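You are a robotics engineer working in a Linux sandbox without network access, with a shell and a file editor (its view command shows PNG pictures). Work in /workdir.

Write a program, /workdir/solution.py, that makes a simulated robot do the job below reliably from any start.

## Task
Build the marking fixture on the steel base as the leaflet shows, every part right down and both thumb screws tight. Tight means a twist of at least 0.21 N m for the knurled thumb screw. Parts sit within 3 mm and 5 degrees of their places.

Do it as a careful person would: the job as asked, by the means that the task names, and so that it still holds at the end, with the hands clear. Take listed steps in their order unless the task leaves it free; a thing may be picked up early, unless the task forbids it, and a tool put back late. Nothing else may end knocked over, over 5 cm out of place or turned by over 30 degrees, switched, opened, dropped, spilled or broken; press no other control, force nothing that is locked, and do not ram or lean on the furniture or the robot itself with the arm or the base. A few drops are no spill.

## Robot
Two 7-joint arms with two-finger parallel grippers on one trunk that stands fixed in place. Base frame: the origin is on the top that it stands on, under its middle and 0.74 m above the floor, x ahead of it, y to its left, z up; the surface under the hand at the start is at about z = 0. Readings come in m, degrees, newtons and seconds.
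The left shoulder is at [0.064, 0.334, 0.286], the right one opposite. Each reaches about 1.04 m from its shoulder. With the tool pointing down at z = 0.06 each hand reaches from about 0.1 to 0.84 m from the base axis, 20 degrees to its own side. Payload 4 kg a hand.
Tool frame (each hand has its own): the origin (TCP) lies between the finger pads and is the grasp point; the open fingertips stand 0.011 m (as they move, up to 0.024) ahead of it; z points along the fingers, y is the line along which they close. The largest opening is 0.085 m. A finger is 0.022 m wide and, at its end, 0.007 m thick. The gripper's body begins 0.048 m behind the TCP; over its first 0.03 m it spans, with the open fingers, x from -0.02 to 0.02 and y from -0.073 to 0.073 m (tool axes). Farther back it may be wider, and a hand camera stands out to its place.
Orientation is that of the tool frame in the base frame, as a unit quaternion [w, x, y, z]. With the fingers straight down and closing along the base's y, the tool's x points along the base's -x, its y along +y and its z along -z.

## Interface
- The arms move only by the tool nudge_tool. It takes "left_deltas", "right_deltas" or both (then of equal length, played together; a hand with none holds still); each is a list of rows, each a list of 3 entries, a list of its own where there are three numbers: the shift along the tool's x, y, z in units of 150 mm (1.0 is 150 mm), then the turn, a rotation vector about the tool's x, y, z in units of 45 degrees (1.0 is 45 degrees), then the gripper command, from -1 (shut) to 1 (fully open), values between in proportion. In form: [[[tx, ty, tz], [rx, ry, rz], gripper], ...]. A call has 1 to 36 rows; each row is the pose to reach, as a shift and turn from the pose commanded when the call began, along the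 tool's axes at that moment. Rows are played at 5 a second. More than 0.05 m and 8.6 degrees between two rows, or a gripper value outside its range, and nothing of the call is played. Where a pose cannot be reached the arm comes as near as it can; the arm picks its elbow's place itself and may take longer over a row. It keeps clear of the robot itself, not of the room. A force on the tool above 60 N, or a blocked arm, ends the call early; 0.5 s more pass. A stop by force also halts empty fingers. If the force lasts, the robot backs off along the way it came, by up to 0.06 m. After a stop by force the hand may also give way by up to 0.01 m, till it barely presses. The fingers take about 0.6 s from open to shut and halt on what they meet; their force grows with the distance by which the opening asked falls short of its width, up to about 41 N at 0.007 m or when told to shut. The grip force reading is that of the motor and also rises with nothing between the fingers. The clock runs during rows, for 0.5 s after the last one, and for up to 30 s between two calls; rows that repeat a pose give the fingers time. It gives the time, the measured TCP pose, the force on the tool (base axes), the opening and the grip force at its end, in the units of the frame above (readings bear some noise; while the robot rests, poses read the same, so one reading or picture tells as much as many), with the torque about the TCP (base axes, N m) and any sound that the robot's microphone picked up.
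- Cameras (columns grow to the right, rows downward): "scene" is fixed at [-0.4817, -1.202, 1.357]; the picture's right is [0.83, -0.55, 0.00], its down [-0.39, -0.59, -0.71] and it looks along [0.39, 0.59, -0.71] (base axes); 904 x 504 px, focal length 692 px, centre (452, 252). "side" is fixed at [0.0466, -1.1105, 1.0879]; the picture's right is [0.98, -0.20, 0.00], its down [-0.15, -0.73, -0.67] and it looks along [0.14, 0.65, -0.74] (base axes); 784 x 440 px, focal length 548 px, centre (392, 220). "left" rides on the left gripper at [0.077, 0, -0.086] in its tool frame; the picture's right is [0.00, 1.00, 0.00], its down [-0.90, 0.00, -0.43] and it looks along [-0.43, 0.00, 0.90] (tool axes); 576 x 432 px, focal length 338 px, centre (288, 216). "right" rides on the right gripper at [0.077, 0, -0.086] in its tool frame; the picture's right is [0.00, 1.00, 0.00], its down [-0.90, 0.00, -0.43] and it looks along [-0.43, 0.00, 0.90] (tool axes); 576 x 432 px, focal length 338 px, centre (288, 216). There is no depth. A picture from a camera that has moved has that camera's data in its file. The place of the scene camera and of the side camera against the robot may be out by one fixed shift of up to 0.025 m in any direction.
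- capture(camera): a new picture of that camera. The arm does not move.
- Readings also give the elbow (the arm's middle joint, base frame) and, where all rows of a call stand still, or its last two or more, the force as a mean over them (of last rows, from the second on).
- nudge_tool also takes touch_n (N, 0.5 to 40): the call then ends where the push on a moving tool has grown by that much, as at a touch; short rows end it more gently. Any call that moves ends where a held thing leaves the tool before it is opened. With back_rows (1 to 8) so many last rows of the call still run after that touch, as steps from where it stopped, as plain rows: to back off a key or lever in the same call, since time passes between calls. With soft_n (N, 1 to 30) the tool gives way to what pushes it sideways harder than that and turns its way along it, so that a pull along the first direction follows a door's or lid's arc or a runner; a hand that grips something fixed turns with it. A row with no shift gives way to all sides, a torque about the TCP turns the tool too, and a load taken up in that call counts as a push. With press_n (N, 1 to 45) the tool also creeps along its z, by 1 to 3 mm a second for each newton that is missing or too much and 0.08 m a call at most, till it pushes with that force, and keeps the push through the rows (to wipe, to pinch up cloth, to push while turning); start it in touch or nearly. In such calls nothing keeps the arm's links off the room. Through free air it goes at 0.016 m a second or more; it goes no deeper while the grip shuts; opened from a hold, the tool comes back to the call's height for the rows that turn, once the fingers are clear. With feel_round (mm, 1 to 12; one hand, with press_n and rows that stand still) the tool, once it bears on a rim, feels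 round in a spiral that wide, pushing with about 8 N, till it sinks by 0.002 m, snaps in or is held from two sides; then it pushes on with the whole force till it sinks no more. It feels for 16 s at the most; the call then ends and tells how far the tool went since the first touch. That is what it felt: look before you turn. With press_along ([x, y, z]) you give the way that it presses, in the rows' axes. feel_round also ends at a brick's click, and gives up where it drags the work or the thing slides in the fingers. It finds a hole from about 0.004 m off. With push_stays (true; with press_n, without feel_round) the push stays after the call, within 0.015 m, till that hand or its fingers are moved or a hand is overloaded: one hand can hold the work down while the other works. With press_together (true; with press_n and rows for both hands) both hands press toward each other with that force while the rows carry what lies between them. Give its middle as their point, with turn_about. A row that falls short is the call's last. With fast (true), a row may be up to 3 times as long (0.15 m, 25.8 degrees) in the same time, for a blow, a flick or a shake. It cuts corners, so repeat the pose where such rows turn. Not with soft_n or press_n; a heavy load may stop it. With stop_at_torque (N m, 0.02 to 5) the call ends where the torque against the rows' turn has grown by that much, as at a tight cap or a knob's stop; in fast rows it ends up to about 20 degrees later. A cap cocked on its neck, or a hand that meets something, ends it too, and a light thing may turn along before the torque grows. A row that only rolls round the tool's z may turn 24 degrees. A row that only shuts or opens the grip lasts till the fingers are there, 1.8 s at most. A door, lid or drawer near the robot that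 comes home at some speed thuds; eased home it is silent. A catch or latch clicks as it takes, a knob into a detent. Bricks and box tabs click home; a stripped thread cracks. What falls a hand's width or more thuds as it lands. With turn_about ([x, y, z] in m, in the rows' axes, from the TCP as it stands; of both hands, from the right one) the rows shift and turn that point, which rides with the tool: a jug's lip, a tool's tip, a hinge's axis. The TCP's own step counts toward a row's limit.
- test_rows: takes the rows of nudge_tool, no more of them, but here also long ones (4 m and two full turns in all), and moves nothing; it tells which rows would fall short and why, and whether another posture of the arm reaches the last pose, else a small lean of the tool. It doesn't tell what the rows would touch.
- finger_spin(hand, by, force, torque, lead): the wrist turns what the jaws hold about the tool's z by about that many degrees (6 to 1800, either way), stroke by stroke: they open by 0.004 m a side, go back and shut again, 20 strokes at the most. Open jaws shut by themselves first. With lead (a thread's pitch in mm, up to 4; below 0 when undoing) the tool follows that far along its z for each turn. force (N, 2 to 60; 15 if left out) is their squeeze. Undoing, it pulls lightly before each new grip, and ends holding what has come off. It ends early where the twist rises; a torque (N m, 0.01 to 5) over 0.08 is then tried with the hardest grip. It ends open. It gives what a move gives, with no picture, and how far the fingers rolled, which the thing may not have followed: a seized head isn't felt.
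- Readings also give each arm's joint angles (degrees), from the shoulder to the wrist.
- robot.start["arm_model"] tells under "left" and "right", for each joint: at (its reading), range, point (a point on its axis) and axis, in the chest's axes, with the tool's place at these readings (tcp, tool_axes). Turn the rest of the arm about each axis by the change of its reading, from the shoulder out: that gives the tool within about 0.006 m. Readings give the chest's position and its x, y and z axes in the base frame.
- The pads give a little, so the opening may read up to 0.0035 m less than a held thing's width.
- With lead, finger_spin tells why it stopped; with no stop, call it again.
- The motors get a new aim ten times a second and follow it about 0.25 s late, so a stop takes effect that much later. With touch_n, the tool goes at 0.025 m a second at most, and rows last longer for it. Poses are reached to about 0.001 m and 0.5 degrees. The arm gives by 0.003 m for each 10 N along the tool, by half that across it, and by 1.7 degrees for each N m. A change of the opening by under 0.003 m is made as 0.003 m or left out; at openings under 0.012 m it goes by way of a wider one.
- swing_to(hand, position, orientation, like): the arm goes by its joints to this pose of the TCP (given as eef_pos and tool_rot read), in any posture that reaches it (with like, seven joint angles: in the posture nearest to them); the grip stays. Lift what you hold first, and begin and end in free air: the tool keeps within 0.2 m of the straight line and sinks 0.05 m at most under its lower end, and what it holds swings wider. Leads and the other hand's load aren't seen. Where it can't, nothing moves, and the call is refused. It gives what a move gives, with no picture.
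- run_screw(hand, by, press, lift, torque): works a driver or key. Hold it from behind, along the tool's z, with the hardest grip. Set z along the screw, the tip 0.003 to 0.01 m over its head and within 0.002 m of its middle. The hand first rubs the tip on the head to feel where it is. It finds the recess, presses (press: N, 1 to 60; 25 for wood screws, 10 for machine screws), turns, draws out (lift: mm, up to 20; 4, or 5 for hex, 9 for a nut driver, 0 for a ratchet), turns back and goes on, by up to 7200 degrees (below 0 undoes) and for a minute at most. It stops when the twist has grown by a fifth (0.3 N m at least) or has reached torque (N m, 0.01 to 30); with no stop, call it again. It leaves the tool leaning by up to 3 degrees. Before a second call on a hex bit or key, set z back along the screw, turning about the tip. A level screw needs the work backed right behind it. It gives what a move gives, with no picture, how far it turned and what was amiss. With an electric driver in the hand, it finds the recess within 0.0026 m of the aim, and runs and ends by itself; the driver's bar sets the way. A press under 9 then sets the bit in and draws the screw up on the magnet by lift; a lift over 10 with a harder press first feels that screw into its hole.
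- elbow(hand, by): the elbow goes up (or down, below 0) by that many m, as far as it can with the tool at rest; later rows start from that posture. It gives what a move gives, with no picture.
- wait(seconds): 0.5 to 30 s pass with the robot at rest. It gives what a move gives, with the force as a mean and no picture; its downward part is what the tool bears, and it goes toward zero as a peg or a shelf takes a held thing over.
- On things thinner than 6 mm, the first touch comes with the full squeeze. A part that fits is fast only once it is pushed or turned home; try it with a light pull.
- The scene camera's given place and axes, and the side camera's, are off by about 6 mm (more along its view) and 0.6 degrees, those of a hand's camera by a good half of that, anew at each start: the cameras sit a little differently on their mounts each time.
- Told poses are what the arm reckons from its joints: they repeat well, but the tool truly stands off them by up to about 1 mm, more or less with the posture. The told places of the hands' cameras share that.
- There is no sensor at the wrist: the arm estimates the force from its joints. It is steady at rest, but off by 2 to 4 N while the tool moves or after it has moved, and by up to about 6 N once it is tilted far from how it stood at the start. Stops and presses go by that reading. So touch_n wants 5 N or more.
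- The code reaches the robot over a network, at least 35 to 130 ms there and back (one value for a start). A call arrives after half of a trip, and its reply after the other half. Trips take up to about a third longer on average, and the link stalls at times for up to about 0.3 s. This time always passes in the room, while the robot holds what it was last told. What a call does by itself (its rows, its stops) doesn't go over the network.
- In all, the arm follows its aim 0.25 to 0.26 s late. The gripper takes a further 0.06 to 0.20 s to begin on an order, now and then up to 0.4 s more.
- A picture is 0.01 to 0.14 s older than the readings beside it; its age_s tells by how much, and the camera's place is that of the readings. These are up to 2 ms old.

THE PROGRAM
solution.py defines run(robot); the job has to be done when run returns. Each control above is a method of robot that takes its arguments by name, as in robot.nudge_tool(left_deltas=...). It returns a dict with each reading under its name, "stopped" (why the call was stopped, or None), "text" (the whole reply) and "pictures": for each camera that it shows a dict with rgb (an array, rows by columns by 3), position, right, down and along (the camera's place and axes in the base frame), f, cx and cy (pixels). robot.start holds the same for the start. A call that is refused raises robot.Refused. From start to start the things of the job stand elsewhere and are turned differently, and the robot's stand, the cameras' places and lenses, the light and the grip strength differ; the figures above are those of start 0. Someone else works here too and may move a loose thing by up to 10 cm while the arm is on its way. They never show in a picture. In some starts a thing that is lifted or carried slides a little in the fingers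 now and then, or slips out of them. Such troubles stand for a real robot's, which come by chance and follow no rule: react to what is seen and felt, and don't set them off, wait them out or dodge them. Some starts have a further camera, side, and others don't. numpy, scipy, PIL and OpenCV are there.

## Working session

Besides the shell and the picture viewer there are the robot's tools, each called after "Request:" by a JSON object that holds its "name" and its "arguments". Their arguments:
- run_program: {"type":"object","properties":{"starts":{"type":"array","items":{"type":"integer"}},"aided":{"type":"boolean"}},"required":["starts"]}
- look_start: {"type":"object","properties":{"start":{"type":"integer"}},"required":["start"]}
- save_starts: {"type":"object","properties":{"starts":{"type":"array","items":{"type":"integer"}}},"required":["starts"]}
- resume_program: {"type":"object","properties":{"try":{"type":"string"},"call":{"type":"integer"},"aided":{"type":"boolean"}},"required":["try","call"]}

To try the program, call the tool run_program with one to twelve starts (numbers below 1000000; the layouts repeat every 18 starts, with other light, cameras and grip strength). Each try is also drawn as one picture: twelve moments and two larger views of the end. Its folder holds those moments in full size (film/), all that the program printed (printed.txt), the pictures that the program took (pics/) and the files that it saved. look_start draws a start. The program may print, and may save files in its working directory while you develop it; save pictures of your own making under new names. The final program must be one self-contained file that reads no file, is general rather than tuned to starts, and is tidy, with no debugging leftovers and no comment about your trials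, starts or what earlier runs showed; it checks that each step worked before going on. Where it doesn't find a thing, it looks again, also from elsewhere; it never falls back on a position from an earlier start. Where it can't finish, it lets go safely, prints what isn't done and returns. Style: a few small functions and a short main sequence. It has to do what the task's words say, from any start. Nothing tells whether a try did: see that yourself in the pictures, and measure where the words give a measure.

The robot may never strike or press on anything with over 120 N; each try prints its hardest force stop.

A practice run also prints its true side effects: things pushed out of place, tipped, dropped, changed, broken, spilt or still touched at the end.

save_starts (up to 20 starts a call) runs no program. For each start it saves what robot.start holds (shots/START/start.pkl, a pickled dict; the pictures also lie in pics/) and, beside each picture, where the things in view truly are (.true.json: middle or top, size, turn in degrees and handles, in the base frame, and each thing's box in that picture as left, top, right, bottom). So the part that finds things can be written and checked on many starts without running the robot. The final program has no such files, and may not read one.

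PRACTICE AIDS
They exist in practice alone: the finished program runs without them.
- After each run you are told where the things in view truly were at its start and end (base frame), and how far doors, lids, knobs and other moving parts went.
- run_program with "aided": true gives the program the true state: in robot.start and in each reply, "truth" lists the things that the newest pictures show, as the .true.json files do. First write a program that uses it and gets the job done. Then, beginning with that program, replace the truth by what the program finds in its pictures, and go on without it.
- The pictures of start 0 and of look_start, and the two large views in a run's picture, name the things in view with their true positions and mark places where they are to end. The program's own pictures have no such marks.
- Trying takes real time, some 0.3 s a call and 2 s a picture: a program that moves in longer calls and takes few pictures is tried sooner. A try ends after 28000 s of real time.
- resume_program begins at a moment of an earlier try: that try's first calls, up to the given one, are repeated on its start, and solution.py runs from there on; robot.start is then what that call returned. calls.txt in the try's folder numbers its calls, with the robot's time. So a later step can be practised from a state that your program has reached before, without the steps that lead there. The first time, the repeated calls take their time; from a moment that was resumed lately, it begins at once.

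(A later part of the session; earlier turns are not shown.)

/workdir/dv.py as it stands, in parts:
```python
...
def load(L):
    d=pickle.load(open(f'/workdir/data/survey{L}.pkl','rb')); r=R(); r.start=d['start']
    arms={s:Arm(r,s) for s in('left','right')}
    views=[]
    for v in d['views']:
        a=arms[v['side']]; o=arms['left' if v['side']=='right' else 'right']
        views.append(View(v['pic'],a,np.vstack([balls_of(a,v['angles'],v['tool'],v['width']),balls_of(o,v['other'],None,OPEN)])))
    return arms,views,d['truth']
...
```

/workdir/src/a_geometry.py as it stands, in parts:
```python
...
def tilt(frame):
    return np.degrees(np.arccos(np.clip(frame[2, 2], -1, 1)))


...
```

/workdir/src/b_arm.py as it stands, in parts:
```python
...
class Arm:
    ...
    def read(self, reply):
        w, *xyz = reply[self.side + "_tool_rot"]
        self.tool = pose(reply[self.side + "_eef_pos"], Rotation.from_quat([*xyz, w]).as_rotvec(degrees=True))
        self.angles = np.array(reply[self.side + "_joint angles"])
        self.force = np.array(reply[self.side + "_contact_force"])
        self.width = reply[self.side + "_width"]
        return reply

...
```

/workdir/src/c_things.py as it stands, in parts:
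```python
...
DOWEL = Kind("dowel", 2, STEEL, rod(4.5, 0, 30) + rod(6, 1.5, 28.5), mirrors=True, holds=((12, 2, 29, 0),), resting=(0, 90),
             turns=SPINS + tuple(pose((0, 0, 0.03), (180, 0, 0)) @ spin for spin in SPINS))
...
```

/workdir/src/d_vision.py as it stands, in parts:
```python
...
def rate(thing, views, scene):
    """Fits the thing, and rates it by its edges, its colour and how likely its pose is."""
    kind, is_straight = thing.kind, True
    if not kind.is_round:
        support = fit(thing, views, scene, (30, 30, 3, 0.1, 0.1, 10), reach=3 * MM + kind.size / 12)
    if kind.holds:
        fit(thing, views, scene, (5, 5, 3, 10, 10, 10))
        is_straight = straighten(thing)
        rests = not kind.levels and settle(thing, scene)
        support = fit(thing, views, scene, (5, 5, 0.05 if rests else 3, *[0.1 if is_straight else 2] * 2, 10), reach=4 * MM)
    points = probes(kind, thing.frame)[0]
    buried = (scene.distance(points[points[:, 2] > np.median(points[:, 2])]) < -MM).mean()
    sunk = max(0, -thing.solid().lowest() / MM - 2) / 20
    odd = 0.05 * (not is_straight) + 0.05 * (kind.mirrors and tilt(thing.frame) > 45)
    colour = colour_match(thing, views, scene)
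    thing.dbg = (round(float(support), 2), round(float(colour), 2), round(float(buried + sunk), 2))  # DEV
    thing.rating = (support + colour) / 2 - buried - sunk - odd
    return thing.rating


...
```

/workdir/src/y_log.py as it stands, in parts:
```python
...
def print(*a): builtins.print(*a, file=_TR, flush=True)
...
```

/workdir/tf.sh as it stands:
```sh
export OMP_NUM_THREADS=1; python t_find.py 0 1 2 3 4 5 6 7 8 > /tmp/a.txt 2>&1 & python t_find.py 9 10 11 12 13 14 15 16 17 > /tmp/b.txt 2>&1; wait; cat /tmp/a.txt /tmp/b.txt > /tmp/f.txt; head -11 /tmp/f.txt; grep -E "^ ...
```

```bash
cd /workdir && cat src/f_*.py src/g_*.py
```

```text
# ---------------------------------------------------------------- choosing a grip

SPARE, BACK = 0.012, 0.07
PITCHES = (0, 5, 10, 15, 22, 30, 45, 60, 75, 90, 110, 120, 135)
DEPTHS = (-5.5, -3, -1.5, 1, 4, 9, 14)


@dataclass(eq=False)
class Grip:
    """A way to hold a part: its width between the fingers, its pose in the tool's frame, and how slight the hold is."""
    kind: Kind
    width: float
    held: np.ndarray
    cost: float = 0.0

    def tool(self, frame):
        return frame @ inverse(self.held)

    def balls(self):
        """The shut hand and the part in it."""
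        outline = self.kind.solid.edges()[0]
        return np.vstack([hand_balls(self.width), np.pad(apply(self.held, outline[::3]), ((0, 0), (0, 1)))])


@dataclass(eq=False)
class Access:
    """How an arm gets at a part: the part's pose, and the postures over it with the open and with the loaded hand."""
    cost: float
    frame: np.ndarray
    empty: np.ndarray
    loaded: np.ndarray


@dataclass(eq=False)
class Move:
    cost: float = np.inf
    arm: Arm = None
    grip: Grip = None
    pick: Access = None
    place: Access = None


@functools.cache
def grips(kind):
    """The ways to hold this kind."""
    found = {}
    for (width, low, high, heading), pitch, way, beyond in itertools.product(kind.holds, PITCHES, (1, -1), DEPTHS):
        faces, hand = np.arange(low + 0.5, high)[:, None] * MM * UP, hand_balls(width * MM)
        for height, aside in itertools.product(range(low, high, 2 + (high - low) // 15), (0, 14, -14) if kind is PLATE else (0,)):
            tips = shift(z=height * MM) @ DOWN @ turn(y=way * pitch) @ shift(z=beyond * MM)
            x, _, z = apply(inverse(tips), faces).T / MM
            contact = np.clip(np.min([11 - abs(x), -z, 37 + z], 0) / 3, 0, 1).sum()
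            tool = turn(z=heading) @ shift(x=aside * MM) @ tips @ shift(z=-fingertip(width * MM))
            if contact > 5 and clearance(hand[hand[:, 3] > 0], tool, kind.solid) > 0:
                cost = 8 / contact + abs(beyond - 7) / 200 + abs(aside) / 25
                found[tuple((tool / MM).round().flat)] = Grip(kind, width * MM, inverse(tool), cost)
    return list(found.values())


def lofted(tools, balls):
    """These tool poses, raised till the balls are above all that stands loose on the bench."""
    raised = tools.copy()
    raised[..., 2, 3] += np.maximum(LOFT - (apply(tools, balls[:, :3])[..., 2] - balls[:, 3]).min(-1), 0)
    return raised


def lean_costs(grip, frames):
    """For each pose of the part: how far the hand leans."""
    leans = np.degrees(np.arccos(np.clip(-grip.tool(frames)[:, 2, 2], -1, 1)))
    return np.where(leans < 80, leans / 200 + (leans / 100) ** 2, np.inf)


def hand_costs(grip, frames, room):
    """For each pose of the part: how far the hand leans, and how near it comes to other things there and on its way."""
    tools, shut, wide = grip.tool(frames), hand_balls(grip.width), hand_balls(grip.width + SPARE)
    for balls in (shut, wide):
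        balls[:, 3] += 0.05 * np.maximum(-balls[:, 2], 0)
    leans, gaps = lean_costs(grip, frames), np.zeros(len(tools))
    fits = np.nonzero(leans < np.inf)[0]
    for balls, solid in ((shut, TOP), (shut, room), (wide, room)):
        fits = fits[clearance(balls, tools[fits], solid) > 1.5 * MM] if len(fits) else fits
    if len(fits):
        coming = [shift(z=up) @ tools[fits] @ shift(z=-back) for back, up in ((0.008, 0), (0.025, 0), (0.045, 0), (BACK, 0), (BACK, 0.03))]
        going = [shift(z=up) @ tools[fits] for up in (0.008, 0.03, 0.06, 0.1)]
        gaps[fits] = np.minimum(clearance(wide, np.array(coming), room).min(0), clearance(shut, np.array(going), room).min(0))
    return np.where(gaps > 2 * MM, leans + np.maximum(1 - gaps / 0.009, 0) ** 2, np.inf)


def access(arm, grip, frames, costs, room):
    """The arm's best way to get at the part in one of these poses, or None."""
    tried = np.argsort(costs + CHANCE.uniform(0, 0.05, len(costs)))[:min(30, np.isfinite(costs).sum())]
    which, angles = arm.postures(grip.tool(frames[tried]))
    if not len(which):
        return None
    frames, costs, wide = frames[tried[which]], costs[tried[which]], hand_balls(grip.width + SPARE)
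    tools = grip.tool(frames)
    hovers = tools @ shift(z=-BACK)
    ends = [arm.solve(goals, angles, 8) for goals in (lofted(hovers, wide), lofted(tools, grip.balls()), hovers)]
    postures = [angles] + [posture for posture, _ in ends]
    gap = np.min([arm.gaps(posture, room, wide[wide[:, 3] > 0.015]) for posture in postures], (0, 1))
    slack = np.min([arm.slack(posture) for posture in postures], 0)
    costs = (costs + np.maximum(1 - gap / 0.05, 0) ** 2 + np.maximum(1 - slack / 12, 0) ** 2 + (angles[:, 2] / 200) ** 2
             + np.maximum(-arm.sign * tools[:, 1, 3], 0) + CHANCE.uniform(0, 0.05, len(which)))
    costs[(gap < 0.012) | (slack < 3) | ~np.all([reached for _, reached in ends], 0)] = np.inf
    best = costs.argmin()
    return Access(costs[best], frames[best], ends[0][0][best], ends[1][0][best]) if costs[best] < np.inf else None


def likenesses(kind, frame):
    """All poses that are the same to the part as this one."""
    return (upturned(kind, frame) if 3 < tilt(frame) < 177 else frame) @ np.array(kind.turns)


def plan_move(bench, part, starts, goals):
    """The best way to take the part from one of these poses to one of those."""
    room, best = bench.room(part), Move()
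    rooms = {arm: room + bench.other(arm).solid(PARKED) for arm in bench.arms}
    ends = [np.concatenate([likenesses(part.kind, frame) for frame in frames]) for frames in (starts, goals)]
    least = {grip: grip.cost + sum(lean_costs(grip, frames).min() for frames in ends) for grip in grips(part.kind)}
    for grip in sorted(least, key=least.get):
        bound, costs = least[grip] + 0.2, []
        for frames in ends:
            if bound < best.cost:
                costs.append(hand_costs(grip, frames, room + ARM_FEET))
                bound += costs[-1].min() - lean_costs(grip, frames).min()
        for arm in bench.arms if bound < best.cost else []:
            pick = access(arm, grip, ends[0], costs[0], rooms[arm])
            place = pick and access(arm, grip, ends[1], costs[1], rooms[arm])
            if place and grip.cost + pick.cost + place.cost < best.cost:
                best = Move(grip.cost + pick.cost + place.cost, arm, grip, pick, place)
    return best


def free_poses(bench, part):
    """Poses in which the part can rest in the open, to be taken again from there."""
    places = grid(bench.middle[:2] + (0.15, 0), (0.2, 0.54), 0.02)
    space = (bench.scene(part) + bench.unseen).distance(places + 5 * MM * UP)
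    reach = np.minimum(*(length(places - arm.pivots[0] * (1, 1, 0)) for arm in bench.arms))
    merits = np.minimum(space, 0.12) - 0.5 * np.maximum(abs(reach - 0.42) - 0.1, 0) - 0.05 * length(places - part.middle())
    as_it_lies = shift(*-part.middle()[:2], -part.solid().lowest()) @ part.frame
    stances = leanings(part.kind, part.kind.resting, 45) or [spin @ as_it_lies for spin in SPINS[::3]]
    return [pose(places[merits.argmax()]) @ stance for stance in stances]


def choose_move(bench, part, seat):
    """The move that takes the part to its seat or, where that is awkward, to a handier pose first; and which it is."""
    direct = plan_move(bench, part, [part.frame], [seat])
    if direct.cost > 2.4 and part.kind in SMALL:
        poses = free_poses(bench, part)
        onward = plan_move(bench, part, poses, [seat])
        if onward.cost < direct.cost - 0.5:
            for goals in ([onward.pick.frame], poses):
                aside = plan_move(bench, part, [part.frame], goals)
                if aside.cost < direct.cost - 0.5:
                    return aside, False
    if direct.arm is None:
        raise Trouble(f"there is no room to take the {part.kind.name}")
    return direct, True
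# ---------------------------------------------------------------- the work

def holds(arm, grip):
    return abs(arm.width - grip.width) < min(4 * MM, 0.6 * grip.width)


def check_hold(arm, grip):
    if not holds(arm, grip):
        raise Trouble(f"the {grip.kind.name} is not in the hand")


def go_over(bench, arm, posture, load=None):
    bench.park(bench.other(arm))
    if not bench.go(arm, posture[None], load):
        raise Trouble(f"the {arm.side} arm finds no clear way")


def edge_in(arm, goal):
    """Takes the tool the last stretch to the goal, slowly, and stops at a touch."""
    arm.line(goal, 5 * MM, touch_n=10)
    if length(arm.tool[:3, 3] - goal[:3, 3]) > 3 * MM:
        raise Trouble("something is in the hand's way")


def rise(arm, balls):
    arm.line(lofted(arm.tool, balls), 0.02)


def withdraw(arm, grip):
    """Opens the hand, and takes it back and up from where it worked."""
    arm.grip(grip.width + SPARE)
    if arm.tool[2, 3] < LOFT + 0.02:
        arm.line(arm.tool @ shift(z=-BACK), 0.02)
    rise(arm, hand_balls(arm.width))


def reach_for(bench, part, arm, grip, way):
    """Brings the open hand around the part, after a last look at it."""
    arm.grip(grip.width + SPARE)
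    go_over(bench, arm, way.empty)
    arm.line(grip.tool(way.frame) @ shift(z=-BACK))
    seen = Thing(part.kind, way.frame)
    support = fit(seen, [bench.view(arm)], bench.scene(part), (3, 3, 0.5, 0.5, 0.5, 2))
    print("  hover", round(support, 2), ((seen.frame - way.frame)[:3, 3] / MM).round(1))  # DEV
    if support < 0.3:
        raise Trouble(f"the {part.kind.name} is not where it was")
    part.frame = seen.frame
    edge_in(arm, grip.tool(part.frame))


def regauge(bench, arm, grip):
    """The grip as the hand's camera shows it now, for the part may have slid in the fingers."""
    view = bench.view(arm)
    seen = Thing(grip.kind, arm.tool @ grip.held)
    support = fit(seen, [view], Solid(), (3, 0.3, 3, 0.3, 3, 0.3), arm.tool, 4 * MM)
    e = inverse(arm.tool @ grip.held) @ seen.frame  # DEV
    print("  held", round(support, 2), (e[:3, 3] / MM).round(1), rotvec(e).round(1))  # DEV
    return Grip(grip.kind, grip.width, inverse(arm.tool) @ seen.frame) if support > 0.4 else grip


def press_down(arm, force, **options):
    """Presses the held part straight down."""
    return arm.play([arm.tool] * 2, press_n=force, press_along=(arm.tool[:3, :3].T @ -UP).tolist(), **options)


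def set_in(bench, arm, grip, goal, depth):
    """Lowers the held part to the goal, feeling for the hole of this depth where it lands on the rim."""
    for width in (4, 6, 8):
        arm.line(shift(z=depth + 0.015) @ grip.tool(goal), 0.02)
        check_hold(arm, grip)
        grip = regauge(bench, arm, grip)
        arm.line(shift(z=depth + 0.006) @ grip.tool(goal), 0.01)
        for options in ({"feel_round": width}, {}):
            r = press_down(arm, 10, **options)
            check_hold(arm, grip)
            print("  press", options, (((arm.tool @ grip.held) - goal)[:3, 3] / MM).round(1), arm.force, (r["stopped"] or "")[-90:-44])  # DEV
            if (arm.tool @ grip.held)[2, 3] - goal[2, 3] < min(0.45 * depth, 5 * MM):
                return
    raise Trouble(f"the {grip.kind.name} does not go in")


def set_down(arm, grip, goal):
    """Lowers the held part till it bears on what is under it."""
    arm.line(shift(z=0.01) @ grip.tool(goal), 0.02)
    arm.line(shift(z=-3 * MM) @ grip.tool(goal), 2 * MM, touch_n=8)


def carry(bench, arm, grip, way, goal, depth):
    """Lifts the held part and takes it to the goal: into a hole of this depth, or else onto the bench."""
    rise(arm, grip.balls())
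    check_hold(arm, grip)
    go_over(bench, arm, way.loaded, grip)
    check_hold(arm, grip)
    if depth:
        set_in(bench, arm, grip, goal, depth)
    else:
        set_down(arm, grip, goal)


def deliver(bench, part, move, depth):
    """Takes the held part where the move says; failing that back, or else straight down."""
    arm, grip = move.arm, move.grip
    for way, goal, depth in ((move.place, bench.as_reckoned(arm, move.place.frame), depth), (move.pick, part.frame, 0)):
        try:
            if holds(arm, grip):
                carry(bench, arm, grip, way, goal, depth)
                part.frame = goal
                return
        except Trouble as trouble:
            print(f"{part.kind.name}: {trouble}")
    if holds(arm, grip):
        arm.line(shift(z=-part.kind.solid.at(arm.tool @ grip.held).lowest()) @ arm.tool, touch_n=8)
    print("  LOST at", (arm.tool @ grip.held)[:3, 3].round(3), "from", part.frame[:3, 3].round(3), arm.width)  # DEV
    part.frame, part.rating = pose(arm.tool[:3, 3] * (1, 1, 0)), 0


def transfer(bench, part, move, depth):
    """Picks the part up, delivers it and takes the hand away."""
    arm, grip = move.arm, move.grip
    try:
        reach_for(bench, part, arm, grip, move.pick)
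        arm.grip(0)
        check_hold(arm, grip)
        bench.things.remove(part)
        deliver(bench, part, move, depth)
        bench.things.append(part)
    finally:
        withdraw(arm, grip)


def is_seated(bench, arm, part, seat):
    """Whether views from two sides show a part like this one right down in the seat, and the right way round."""
    def support(thing):
        return fit(thing, views, bench.scene(part), (1.5, 1.5, 4, 1, 1, 1), reach=4 * MM)

    seen = Thing(part.kind, bench.as_reckoned(arm, seat))
    views = bench.look(arm, seen.middle(), 0.2 + 0.8 * part.kind.size, 35, 2) or bench.close_up(seen)
    turned = support(Thing(POST, seen.frame @ turn(z=180))) if views and part.kind is POST else 0
    ok = bool(views) and support(seen) > max(0.45, turned - 0.02) and seen.frame[2, 3] - seat[2, 3] < 3 * MM
    print("  seated", ok, len(views), round(support(Thing(part.kind, seen.frame)), 2), round(turned, 2), ((seen.frame - seat)[:3, 3] / MM).round(1))  # DEV
    return ok


def mount(bench, step):
    """Finds a part for the step and seats it."""
    seat, failures = step.seat(bench.things[0].frame), 0
    for _ in range(12):
        try:
            part = bench.locate(step.kind, failures // 2)
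            move, direct = choose_move(bench, part, seat)
            transfer(bench, part, move, step.depth * MM if direct else 0)
            if direct and is_seated(bench, move.arm, part, seat):
                bench.things = [thing for thing in bench.things if thing is not part] + [Thing(step.kind, seat, mounted=True)]
                return bench.things[-1]
        except Lost:
            raise
        except Trouble as trouble:
            print(f"{step.kind.name}: {trouble}")
            failures += 1
    raise Trouble(f"the {step.kind.name} could not be seated")


def spinning_move(bench, screw):
    """How to hold the screw for spinning: from straight above or, beside an arm's foot, leaning a little away from that."""
    away = min(((screw.frame[:3, 3] - arm.pivots[0]) * (1, 1, 0) for arm in bench.arms), key=length)
    is_cramped = length(away) < 0.17
    grip = Grip(SCREW, 0.028, inverse(shift(z=0.034) @ DOWN @ turn(y=-7 * is_cramped) @ shift(z=7 * MM - fingertip(0.028))))
    frames, room = likenesses(SCREW, screw.frame), bench.room(screw)
    costs = hand_costs(grip, frames, room) + is_cramped * 10 * (1 - grip.tool(frames)[:, :3, 0] @ unit(away))
    ways = {arm: access(arm, grip, frames, costs, room + bench.other(arm).solid(PARKED)) for arm in bench.arms}
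    moves = [Move(way.cost, arm, grip, way) for arm, way in ways.items() if way]
    if not moves or costs.max() == np.inf:
        raise Trouble("there is no room to spin the screw")
    return min(moves, key=lambda move: move.cost)


def spin(bench, screw, move, torque):
    """Spins the screw down, and tells whether the twist rose to this torque."""
    try:
        reach_for(bench, screw, move.arm, move.grip, move.pick)
        for _ in range(3):
            reply = move.arm.read(bench.robot.finger_spin(hand=move.arm.side, by=1000, force=15, torque=torque, lead=1.0))
            print("  spun", move.arm.side, (move.arm.tool[:3, 3] / MM).round(1), [l for l in reply["text"].split("\n") if "rolled" in l or "stop" in l or "strokes" in l])  # DEV
            if reply["stopped"]:
                return "rose to the torque" in reply["stopped"]
        return False
    finally:
        withdraw(move.arm, move.grip)


def tighten(bench, screw):
    """Turns the thumb screw till it is right down and tight."""
    down = shift(z=-6 * MM) @ screw.frame
    for torque in (0.3, 0.3, 0.25, 0.25):
        try:
            move = spinning_move(bench, screw)
            is_tight = spin(bench, screw, move, torque)
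            if is_seated(bench, move.arm, screw, down):
                screw.frame = down
                if is_tight:
                    return
        except Trouble as trouble:
            print(f"{SCREW.name}: {trouble}")
    raise Trouble("a thumb screw could not be tightened")


def run(robot):
    bench = Bench(robot)
    try:
        bench.survey()
        for step in STEPS:
            part = mount(bench, step)
            if step.kind is SCREW:
                tighten(bench, part)
        print("The fixture is built.")
    except Trouble as trouble:
        print(f"Not finished: {trouble}")
    for arm in bench.arms:
        bench.go(arm, PARKED[None])
```

```bash
cd /workdir && cat src/y_log.py lg.py dv.py t_find.py t_plan.py mkr.py sheet.py
```

```text
# ---- dev logging
import pickle, time
np.set_printoptions(precision=3, suppress=True, linewidth=200)
import builtins
_TR = open('trace.txt', 'w')
def print(*a): builtins.print(*a, file=_TR, flush=True)
_FAILS = []
_LOG, _T0, _STATE = [], time.process_time(), {}
def _centre(t):
    s = t.kind.solid; lo = (s.frames[:, 2, 3] - s.halves[:, 2]).min(); hi = (s.frames[:, 2, 3] + s.halves[:, 2]).max()
    return (t.frame @ [0, 0, (lo + hi) / 2, 1])[:3]
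def _things(b): return [(t.kind.name, t.frame, t.rating, t.mounted) for t in b.things]
_read = Arm.read
def read(self, reply):
    _STATE['t'] = reply.get('time_s', 0)
    if reply.get('stopped') and 'sank' not in reply['stopped']: print('   STOP', reply['stopped'][:130])
    snd = [l for l in reply.get('text', '').split('\n') if 'sound' in l or 'heard' in l or 'thud' in l]
    if snd: print('   SOUND', snd)
    return _read(self, reply)
Arm.read = read
def view(self, arm):
    import inspect
    arm.read(self.robot.wait(seconds=0.5)); r = self.robot.capture(camera=arm.side); pic = r["pictures"][arm.side]
    balls = np.vstack([each.balls() for each in self.arms])
    if r.get('truth'): _STATE['truth'] = r['truth']
    _LOG.append(dict(tag=[f.function for f in inspect.stack()[1:4]], side=arm.side, tool=arm.tool, angles=arm.angles, width=arm.width, t=_STATE['t'], other=self.other(arm).angles,
        pic={k: v for k, v in pic.items() if k != 'rgb'}, balls=balls.astype('f4'), truth=r.get('truth'), things=_things(self), mount=arm.mount_error, base=self.bases.get(arm), rests={k.name: (v.frames, v.halves) for k, v in self.rests.items()}, extra=dict(_STATE.get('extra', {}))))
    return View(pic, arm, balls)
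Bench.view = view
def _dump(): pickle.dump(_LOG, open('log.pkl', 'wb'))
def _err(t):
    tr = [x for x in _STATE.get('truth', []) if 'centre' in x and x['name'].split()[-1][:4] in t.kind.name + ' ' and 'rest' not in x['name']]
    if not tr: return ''
    x = min(tr, key=lambda x: length(_centre(t) - x['centre']))
    return f"err {((_centre(t) - x['centre']) / MM).round(1)} true tilt {x.get('tilt')} yaw {x.get('yaw')}"
def _desc(t): return f"{t.kind.name} {(_centre(t) / MM).round()} t{tilt(t.frame):.0f} h{np.degrees(np.arctan2(t.frame[1, 0], t.frame[0, 0])):.0f} r{t.rating:.2f}"
def _stamp(): return f"[t{_STATE['t']:.0f} v{len(_LOG)} cpu{time.process_time() - _T0:.0f}]"
_update = Bench.update
def update(self, views):
    before = {t: t.rating for t in self.things}; _update(self, views)
    new = [_desc(t) for t in self.things if t not in before]; doubt = [_desc(t) for t in before if t.rating < SURE and t.rating != before[t]]
    print(' update', _stamp(), len(views), 'new', new, 'doubt', doubt)
Bench.update = update
_cal = Bench.calibrate
def calibrate(self, arm, base):
    r = _cal(self, arm, base); print(' cal', _stamp(), arm.side, r, (base.frame[:3, 3] / MM).round(1), (arm.mount_error * 1000).round(1)); return r
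Bench.calibrate = calibrate
_choose = choose_move
def choose_move(bench, part, seat):
    print(' part', _desc(part), _err(part)); m, d = _choose(bench, part, seat); g = m.grip; _STATE['extra'] = dict(kind=part.kind.name, held=g.held, width=g.width, pick=m.pick.frame, place=m.place.frame)
    print(' move', _stamp(), 'direct' if d else 'ASIDE', f"C{m.cost:.2f} {m.arm.side} g{g.cost:.2f} c{m.pick.cost:.2f}/{m.place.cost:.2f} lean{180 - tilt(g.tool(m.pick.frame)):.0f}/{180 - tilt(g.tool(m.place.frame)):.0f}"); return m, d
_mount = mount
def mount(bench, step):
    print('STEP', step.kind.name, step.place, _stamp())
    if len(_FAILS) > 2: raise Trouble('enough')
    try: p = _mount(bench, step); print(' done', _err(p)); return p
    except Trouble as e:
        print('FAILED', e); _FAILS.append(step.kind.name)
        if step.kind in (DOWEL, PLATE, SCREW): raise
    finally: _dump()
_run = run
def run(robot):
    try: _run(robot)
    finally: _dump(); print('END', _stamp()); builtins.print('END', _stamp(), _FAILS)
from dv import *
import glob,json
from PIL import Image
K={k.name:k for k in (BASE,)+LARGE+SMALL}
class Log:
    def __init__(s,run):
        s.dir=glob.glob(f'/workdir/runs/{run}*')[0]; s.l=pickle.load(open(s.dir+'/log.pkl','rb'))
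        s.files=[f for f in sorted(glob.glob(s.dir+'/pics/*.png'),key=lambda f:int(f.split('/')[-1].split('_')[0])) if not f.split('/')[-1].startswith('000')][-len(s.l):]
        s.arms={}
        for side in('left','right'):
            a=s.arms[side]=R(); a.side=side; a.mount_error=[x for x in s.l if x['side']==side][-1]['mount']; a.bench_tint=np.array([-.265,-.16,4.9]); a.base=[x for x in s.l if x['side']==side][-1]['base']
    def rgb(s,i): return np.array(Image.open(s.files[i]).convert('RGB'))
    def view(s,i): x=s.l[i]; return View(dict(x['pic'],rgb=s.rgb(i)),s.arms[x['side']],x['balls'].astype(float))
    def things(s,i): return [Thing(K[n],f,r,m) for n,f,r,m in s.l[i]['things']]
    def bench(s,i):
        b=Bench.__new__(Bench); b.things=s.things(i); b.middle=b.things[0].middle()*(1,1,0); b.unseen=Solid(); b.rests={K[k]:Solid(f,h,np.zeros(len(f),bool)) for k,(f,h) in s.l[i]['rests'].items()}; return b
    def show(s,ids,name='t',cols=3,scale=1):
        ims=[]
        for i in ids:
            im=s.rgb(i); cv2.putText(im,f"{i} {s.l[i]['tag'][0]} t{s.l[i]['t']:.0f} {s.l[i]['side'][0]}",(5,20),0,0.6,(255,255,0),2); ims.append(im)
        sheet(ims,name,cols,scale)
if __name__=='__main__': Log(sys.argv[1]).show(list(map(int,sys.argv[2:])))
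"""offline harness"""
import pickle,time,sys
from sheet import sheet
for f in ('a_geometry','b_arm','c_things','d_vision','e_bench','f_grips'): exec(compile(open(f'/workdir/src/{f}.py').read(),f,'exec'))
np.set_printoptions(precision=4,suppress=True,linewidth=170)
class R: pass
def balls_of(arm,angles,tool,width):
    m,r,t=arm.links(angles[None]); hb=hand_balls(width)
    return np.vstack([np.c_[m[0],r],np.c_[apply(tool if tool is not None else t[0],hb[:,:3]),hb[:,3]]])
def load(L):
    d=pickle.load(open(f'/workdir/data/survey{L}.pkl','rb')); r=R(); r.start=d['start']
    arms={s:Arm(r,s) for s in('left','right')}
    views=[]
    for v in d['views']:
        a=arms[v['side']]; o=arms['left' if v['side']=='right' else 'right']
        views.append(View(v['pic'],a,np.vstack([balls_of(a,v['angles'],v['tool'],v['width']),balls_of(o,v['other'],None,OPEN)])))
    return arms,views,d['truth']
def draw(view,things,scene=Solid(),k=2,crop=None):
    im=np.clip(view.rgb*(0.6+0.4*view.telling[...,None]/255),0,255).astype('u1'); im=cv2.resize(im,None,fx=k,fy=k,interpolation=cv2.INTER_CUBIC)
    for t in things:
        p,_=(t.kind.solid+t.kind.marks).at(t.frame).edges(view.eye); p=p[view.sees(p,scene+t.solid())]
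        for u in view.project(p)[0]: cv2.circle(im,((u+0.5)*k-0.5).round().astype(int).tolist(),1,(255,0,0),-1)
    if crop is not None:
        u,d=view.project(crop[0][None]); r=int(k*view.focal*crop[1]/d[0]); im=cv2.resize(cv2.getRectSubPix(im,(2*r,2*r),tuple(map(float,(u[0]+0.5)*k))),(400,400),interpolation=cv2.INTER_AREA)
    return im
def logviews(run,L):
    import glob
    l=pickle.load(open(glob.glob(f'/workdir/runs/{run}*')[0]+'/log.pkl','rb')); cl,cr,_=pickle.load(open(f'/workdir/data/found{L}.pkl','rb'))
    arms={}
    for s,c in (('left',cl),('right',cr)): arms[s]=R(); arms[s].mount_error=c[1]; arms[s].base=c[0]; arms[s].bench_tint=np.array([-.265,-.16,4.9])
    return [View(x['pic'],arms[x['side']],x['balls']) for x in l],l
def rectify(view,frame,xr,yr,res=0.1,gain=1.0):
    X,Y=np.meshgrid(np.arange(*xr,res),np.arange(yr[1],yr[0],-res)); P=apply(frame,np.stack([X,Y,0*X],-1)*MM)
    im=(255*(view.sample(P,view.rgb)[0]/255)**gain).clip(0,255).astype('u1')
    for x in range(int(np.ceil(xr[0]/5))*5,xr[1],5): im[::6 if x else 2,int((x-xr[0])/res)]=(255,0,0)
    for y in range(int(np.ceil(yr[0]/5+.01))*5,yr[1],5): im[min(int((yr[1]-y)/res),len(im)-1),::6 if y else 2]=(255,0,0)
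    return im
from dv import *
import resource
NAMES={PLATE:'blue nest',SHIELD:'orange',DOWEL:'dowel',SCREW:'knurled',SPIGOT:'round sp',PIN:'brass',POST:'grooved',SCREW_BLOCK:'screw block',SPIGOT_BLOCK:'spigot block',LEAFLET:'fixture'}
def centre(t):
    s=t.kind.solid; lo=(s.frames[:,2,3]-s.halves[:,2]).min(); hi=(s.frames[:,2,3]+s.halves[:,2]).max()
    return (t.frame@[0,0,(lo+hi)/2,1])[:3]
if __name__=='__main__':
  for L in map(int,sys.argv[1:]):
    arms,views,truth=load(L); t0=time.time(); scene=MAST+ARM_FEET; cal={}
    b=find(BASE,views,scene,(0.3,0),(0.2,0.3))[0]
    for side,a in arms.items():
        vs=[v for v in views if v.arm is a]
        fit(b,vs,scene,(20,20,1,.1,.1,5),reach=0.012,calibrate=a); q=fit(b,vs,scene,(20,20,1,.1,.1,5),reach=0.004,calibrate=a); cal[side]=(b.frame,a.mount_error)
    B=Bench.__new__(Bench); b.mounted=True; B.things=[b]; B.middle=b.middle()*(1,1,0); B.rests={}; B.leads=[]
    B.update(views); s=f'L{L} {time.time()-t0:.0f}s {resource.getrusage(0).ru_maxrss/1e3:.0f}MB'
    for kind in LARGE+SMALL:
        f=B.loose(kind); tr=[x for x in truth if x['name'].startswith(NAMES[kind])]
        s+=f'\n  {kind.name[:9]:9} '+('MISSING ' if B.misses(kind) else '')
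        for x in f+[x for x in B.leads if x.kind is kind] if tr else []:
            k=min(tr,key=lambda k:length(centre(x)-k['centre'])); e=(centre(x)-k['centre'])*1000
            s+=f"[{x.rating:.2f} e{length(e[:2]):.1f},{e[2]:.0f} t{tilt(x.frame):.0f}/{k['tilt']}{' BAD' if x in f and (length(e)>6 or abs(tilt(x.frame)%180-k['tilt'])>10) else ''}]"
    print(s,flush=True)
    pickle.dump((cal['left'],cal['right'],[(x.kind.name,x.frame) for x in B.things]),open(f'data/foundb{L}.pkl','wb'))
from dv import *
from t_find import NAMES,centre
K={k.name:k for k in (BASE,)+LARGE+SMALL}
def true_frame(kind,t):
    s=kind.solid; mid=((s.frames[:,2,3]-s.halves[:,2]).min()+(s.frames[:,2,3]+s.halves[:,2]).max())/2
    return pose(t['centre'])@turn(z=t['yaw'])@turn(y=t['tilt'])@shift(z=-mid)
def mkbench(L):
    d=pickle.load(open(f'data/survey{L}.pkl','rb')); r=R(); r.start=d['start']; b=Bench(r)
    cl,cr,th=pickle.load(open(f'data/foundb{L}.pkl','rb'))
    b.things=[Thing(K[n],f) for n,f in th]; base=b.things[0]; base.mounted=True
    b.middle=base.middle()*(1,1,0); b.unseen=Solid()
    for t in b.things:
        if len(t.kind.rest.frames): b.rests[t.kind]=t.kind.rest.at(t.frame)
        if t.kind in SMALL and t.kind is not POST:
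            tr=[x for x in d['truth'] if x['name'].startswith(NAMES[t.kind])]; k=min(tr,key=lambda k:length(centre(t)-k['centre']))
            if length(centre(t)-k['centre'])>0.02: print('  fix',t.kind.name); k=max(tr,key=lambda k:k['centre'][0])
            if k['tilt']==0: t.frame=true_frame(t.kind,k)
    return b,base
if __name__=='__main__':
  for L in map(int,sys.argv[1:]):
    b,base=mkbench(L); s=f'L{L}'
    for step in STEPS:
        part=b.loose(step.kind)[0]; t0=time.time(); seat=step.seat(base.frame)
        def desc(p):
            c,arm,g,pick,place=p.cost,p.arm,p.grip,p.pick,p.place; t1,t2=pick.frame@inverse(g.held),place.frame@inverse(g.held)
            return f"C{c:.2f} {arm.side[0]} g{g.cost:.2f} c{pick.cost:.2f}/{place.cost:.2f} lean{180-tilt(t1):.0f}/{180-tilt(t2):.0f} tip{(inverse(g.held)@[0,0,fingertip(g.width),1])[2]*1000:.0f} j3 {pick.empty[2]:.0f}/{place.empty[2]:.0f}"
        s+=f"\n {step.kind.name[:7]:7} {centre(part).round(2)[:2]} t{tilt(part.frame):.0f}"
        try:
          for k in range(3):
            p,ok=choose_move(b,part,seat); s+=' '+desc(p)
            if ok: break
            part.frame=p.place.frame; s+=f" VIA {centre(part).round(2)[:2]}"
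        except Trouble: s+=' NONE'
        s+=f' {time.time()-t0:.0f}s'
        part.frame=seat@shift(z=-0.006*(step.kind is SCREW)); part.mounted=True
    print(s,flush=True)
"""mkr.py RUN VIEW snippet.py : dev solution with the bench's state at that view embedded; snippet defines go(bench)"""
import sys,pickle,glob,base64,subprocess
d=glob.glob(f'runs/{sys.argv[1]}*')[0]; l=pickle.load(open(d+'/log.pkl','rb')); i=int(sys.argv[2]); i%=len(l)
st=l[0].get('start') or pickle.load(open(f"data/survey{int(d.split('start')[1])%18}.pkl",'rb'))['start']
last={s:[x for x in l[:i+1] if x['side']==s][-1] for s in('left','right')}
state=dict(model=st['arm_model'],chest=st['chest position'],things=l[i]['things'],rests=l[i]['rests'],mount={s:x['mount'] for s,x in last.items()},base={s:x['base'] for s,x in last.items()})
subprocess.run('./mk.sh')
open('solution.py','a').write(f'''
import base64
_S=pickle.loads(base64.b64decode({base64.b64encode(pickle.dumps(state))!r}))
def _run(robot):
    robot.start.update(robot.wait(seconds=0.5)); robot.start['arm_model']=_S['model']; robot.start['chest position']=_S['chest']
    K={{k.name:k for k in (BASE,)+LARGE+SMALL}}
    b=Bench(robot); b.things=[Thing(K[n],f,r,m) for n,f,r,m in _S['things']]; b.middle=b.things[0].middle()*(1,1,0); b.unseen=Solid()
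    b.rests={{K[k]:Solid(f,h,np.zeros(len(f),bool)) for k,(f,h) in _S['rests'].items()}}
    for a in b.arms: a.mount_error=_S['mount'][a.side]; b.bases[a]=_S['base'][a.side]; a.opening=a.width
    go(b)
'''+open(sys.argv[3]).read())
import numpy as np, cv2
from PIL import Image
def sheet(ims,name,cols=3,scale=1):
    ims=[cv2.resize(np.ascontiguousarray(i),None,fx=scale,fy=scale,interpolation=cv2.INTER_CUBIC if scale>1 else cv2.INTER_AREA) if scale!=1 else i for i in ims]
    h=max(i.shape[0] for i in ims); w=max(i.shape[1] for i in ims)
    rows=-(-len(ims)//cols); out=np.zeros((rows*h,cols*w,3),np.uint8)
    for k,i in enumerate(ims):
        if i.ndim==2: i=np.dstack([i]*3)
        out[k//cols*h:k//cols*h+i.shape[0],k%cols*w:k%cols*w+i.shape[1]]=i
    Image.fromarray(out).save('/workdir/v/'+name+'.png')
```

```bash
cd /workdir && python - <<'E'
s=open('t_find.py').read()
s=s.replace("abs(tilt(x.frame)%180-k['tilt'])>10","min(abs(tilt(x.frame)-k['tilt']),abs(180-tilt(x.frame)-k['tilt']) if kind is DOWEL else 999)>4")
open('t_find.py','w').write(s)
s=open('src/d_vision.py').read()
s=s.replace("odd = 0.05 * (not is_straight) + 0.05 * (kind.mirrors and tilt(thing.frame) > 45)","odd = 0.05 * (not is_straight) + 0.05 * (kind.mirrors and 45 < tilt(thing.frame) < 135)")
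open('src/d_vision.py','w').write(s)
E
time sh tf.sh
```

```text
L0 17s 192MB
  leaflet   [0.79 e0.8,1 t0/0]
  beam shie [0.82 e0.5,0 t0/0]
  nest plat [0.94 e1.7,1 t0/0]
  spigot bl [0.87 e2.1,1 t0/0]
  screw blo [0.89 e0.6,1 t0/0]
  grooved p [0.77 e0.7,0 t0/0][0.76 e0.9,1 t0/0][0.50 e137.5,-3 t180/0]
  spigot    [0.82 e2.2,-0 t0/0][0.77 e1.9,0 t0/0][0.71 e2.3,0 t0/0]
  thumb scr [0.75 e0.5,0 t90/90][0.57 e14.6,-0 t90/90 BAD][0.51 e827.9,-0 t90/90][0.33 e206.3,3 t100/90]
  brass pin MISSING [0.84 e1.6,0 t0/0][0.70 e1.2,0 t0/0][0.52 e5.4,4 t163/47]
  dowel     [0.62 e0.9,0 t180/0][0.61 e1.0,0 t180/0][0.42 e84.4,-7 t90/0][0.37 e216.4,3 t146/0]
L0 17s 192MB
  thumb scr [0.75 e0.5,0 t90/90][0.57 e14.6,-0 t90/90 BAD][0.51 e827.9,-0 t90/90][0.33 e206.3,3 t100/90]
  brass pin MISSING [0.84 e1.6,0 t0/0][0.70 e1.2,0 t0/0][0.52 e5.4,4 t163/47]
L1 17s 263MB
  grooved p [0.82 e0.4,0 t0/0][0.74 e0.2,14 t180/0 BAD][0.50 e76.2,-3 t180/0]
  thumb scr [0.75 e0.2,0 t90/90][0.63 e1.4,-1 t85/90 BAD][0.48 e929.6,17 t61/90][0.39 e836.4,21 t90/90]
  brass pin MISSING [0.72 e1.6,-0 t0/0][0.69 e1.7,0 t0/0]
  dowel     MISSING [0.86 e0.5,0 t0/0][0.51 e540.4,0 t180/0][0.40 e110.5,-0 t180/0][0.36 e401.9,1 t180/0]
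L2 18s 267MB
  spigot    [0.83 e1.4,0 t0/0][0.79 e1.9,-0 t0/0][0.71 e2.4,1 t12/0 BAD][0.37 e150.4,14 t84/0]
L3 20s 267MB
  spigot    [0.78 e1.3,0 t0/0][0.72 e1.4,0 t0/0][0.62 e3.3,2 t18/0 BAD][0.31 e76.9,14 t90/0]
  thumb scr [0.72 e1.9,1 t5/0 BAD][0.69 e0.5,0 t90/90][0.46 e862.8,6 t49/0][0.43 e844.0,11 t172/0]
L4 19s 267MB
  spigot    MISSING [0.79 e0.7,-0 t0/0][0.71 e0.8,0 t0/0][0.41 e3.3,1 t11/0][0.31 e63.2,15 t84/0]
L5 17s 267MB
  thumb scr [0.60 e0.5,0 t90/90][0.60 e0.6,-1 t84/90 BAD][0.39 e816.7,15 t90/90][0.36 e748.1,16 t55/90]
L6 17s 267MB
L7 20s 267MB
L8 19s 267MB
L9 16s 192MB
  spigot    [0.80 e1.7,0 t0/0][0.72 e1.4,0 t0/0][0.71 e0.7,1 t12/0 BAD][0.34 e578.9,13 t90/0]
  thumb scr [0.77 e1.0,-1 t0/0][0.70 e1.0,-1 t90/102 BAD][0.39 e696.0,11 t90/0]
L10 17s 262MB
L11 18s 264MB
  thumb scr MISSING [0.63 e2.0,7 t112/90 BAD][0.53 e18.9,0 t90/90][0.44 e584.0,31 t145/90][0.39 e681.3,10 t0/90]
L12 20s 265MB
  spigot    [0.79 e0.4,0 t0/0][0.77 e1.7,2 t18/18][0.68 e1.7,2 t15/0 BAD][0.34 e165.6,15 t84/0]
  thumb scr [0.77 e0.8,0 t90/90][0.58 e0.9,-1 t85/90 BAD][0.49 e889.7,20 t33/90][0.44 e827.3,35 t0/90]
  brass pin MISSING [0.82 e0.9,0 t0/0][0.73 e0.2,0 t0/0][0.55 e1.7,0 t149/0]
L13 19s 266MB
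  grooved p [0.75 e1.5,14 t180/0 BAD][0.74 e1.1,0 t0/0]
L14 17s 266MB
L15 18s 266MB
L16 20s 266MB
  thumb scr [0.75 e1.9,0 t90/90][0.68 e1.7,-1 t84/90 BAD][0.48 e906.5,31 t151/90][0.46 e916.3,21 t29/90]
L17 20s 266MB
  thumb scr [0.81 e0.1,4 t0/0][0.73 e0.9,4 t90/99 BAD][0.48 e824.7,8 t68/0][0.39 e857.4,7 t58/0]
real	2m47.852s
user	5m31.235s
sys	0m0.999s
```

```bash
cd /workdir && ls runs | tr '\n' ' '; ls runs/018*start2/ ; ls runs/018*start2/pics | sed -n '1,12p;240,260p' | tr '\n' ' '; python - <<'E'
import pickle,glob
l=pickle.load(open(glob.glob('runs/018*start2')[0]+'/log.pkl','rb'))
print(len(l)); print([(i,x['tag']) for i,x in enumerate(l)][20:50]); print(l[30]['truth'][:3])
E
du -sh runs; df -h /workdir | tail -1
```

```text
002_start6 003_start0 005_start0 006_start0 007_start8 008_start0 008_start8 009_start1 009_start2 009_start3 009_start4 009_start5 009_start6 009_start7 009_start9 010_start10 010_start11 010_start12 010_start13 010_start14 010_start15 010_start16 010_start17 011_start5 012_start5 013_start5 014_start5 015_start5 016_start5 017_start5 018_start0 018_start1 018_start10 018_start11 018_start2 018_start3 018_start4 018_start5 018_start6 018_start7 018_start8 018_start9 019_start0 020_start0 calls.txt
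film
film.png
log.pkl
pics
printed.txt
solution.py
trace.txt
000_left.json 000_left.png 000_right.json 000_right.png 000_scene.json 000_scene.png 000_side.json 000_side.png 008_left.json 008_left.png 011_left.json 011_left.png 113
[(20, ['look', 'calibrate', 'calibrate']), (21, ['look', 'calibrate', 'calibrate']), (22, ['look', 'close_up', 'locate']), (23, ['look', 'close_up', 'locate']), (24, ['look', 'close_up', 'locate']), (25, ['reach_for', 'transfer', 'mount']), (26, ['regauge', 'set_in', 'carry']), (27, ['transfer', 'mount', 'mount']), (28, ['look', 'close_up', 'locate']), (29, ['look', 'close_up', 'locate']), (30, ['look', 'close_up', 'locate']), (31, ['reach_for', 'transfer', 'mount']), (32, ['regauge', 'set_in', 'carry']), (33, ['transfer', 'mount', 'mount']), (34, ['look', 'close_up', 'locate']), (35, ['look', 'close_up', 'locate']), (36, ['look', 'close_up', 'locate']), (37, ['reach_for', 'transfer', 'mount']), (38, ['regauge', 'set_in', 'carry']), (39, ['transfer', 'mount', 'mount']), (40, ['look', 'close_up', 'locate']), (41, ['look', 'close_up', 'locate']), (42, ['look', 'close_up', 'locate']), (43, ['reach_for', 'transfer', 'mount']), (44, ['regauge', 'set_in', 'carry']), (45, ['transfer', 'mount', 'mount']), (46, ['reach_for', 'tighten', 'run']), (47, ['look', 'close_up', 'locate']), (48, ['look', 'close_up', 'locate']), (49, ['look', 'close_up', 'locate'])]
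[{'name': 'blue nest plate', 'centre': [0.355, 0.194, 0.017], 'size': [0.3, 0.058, 0.01], 'yaw': 1.0, 'tilt': 0, 'foot_top_z': [0.012, 0.022]}, {'name': 'dowel pin', 'centre': [0.25, 0.053, 0.018], 'size': [0.012, 0.012, 0.03], 'yaw': -148.0, 'tilt': 0, 'foot_top_z': [0.003, 0.033]}, {'name': 'grooved post', 'centre': [0.447, -0.38, 0.046], 'size': [0.024, 0.02, 0.085], 'yaw': -88.0, 'tilt': 0, 'foot_top_z': [0.004, 0.089]}]
1.2G	runs
/dev/vda        252G  3.0G   79G   4% /
```

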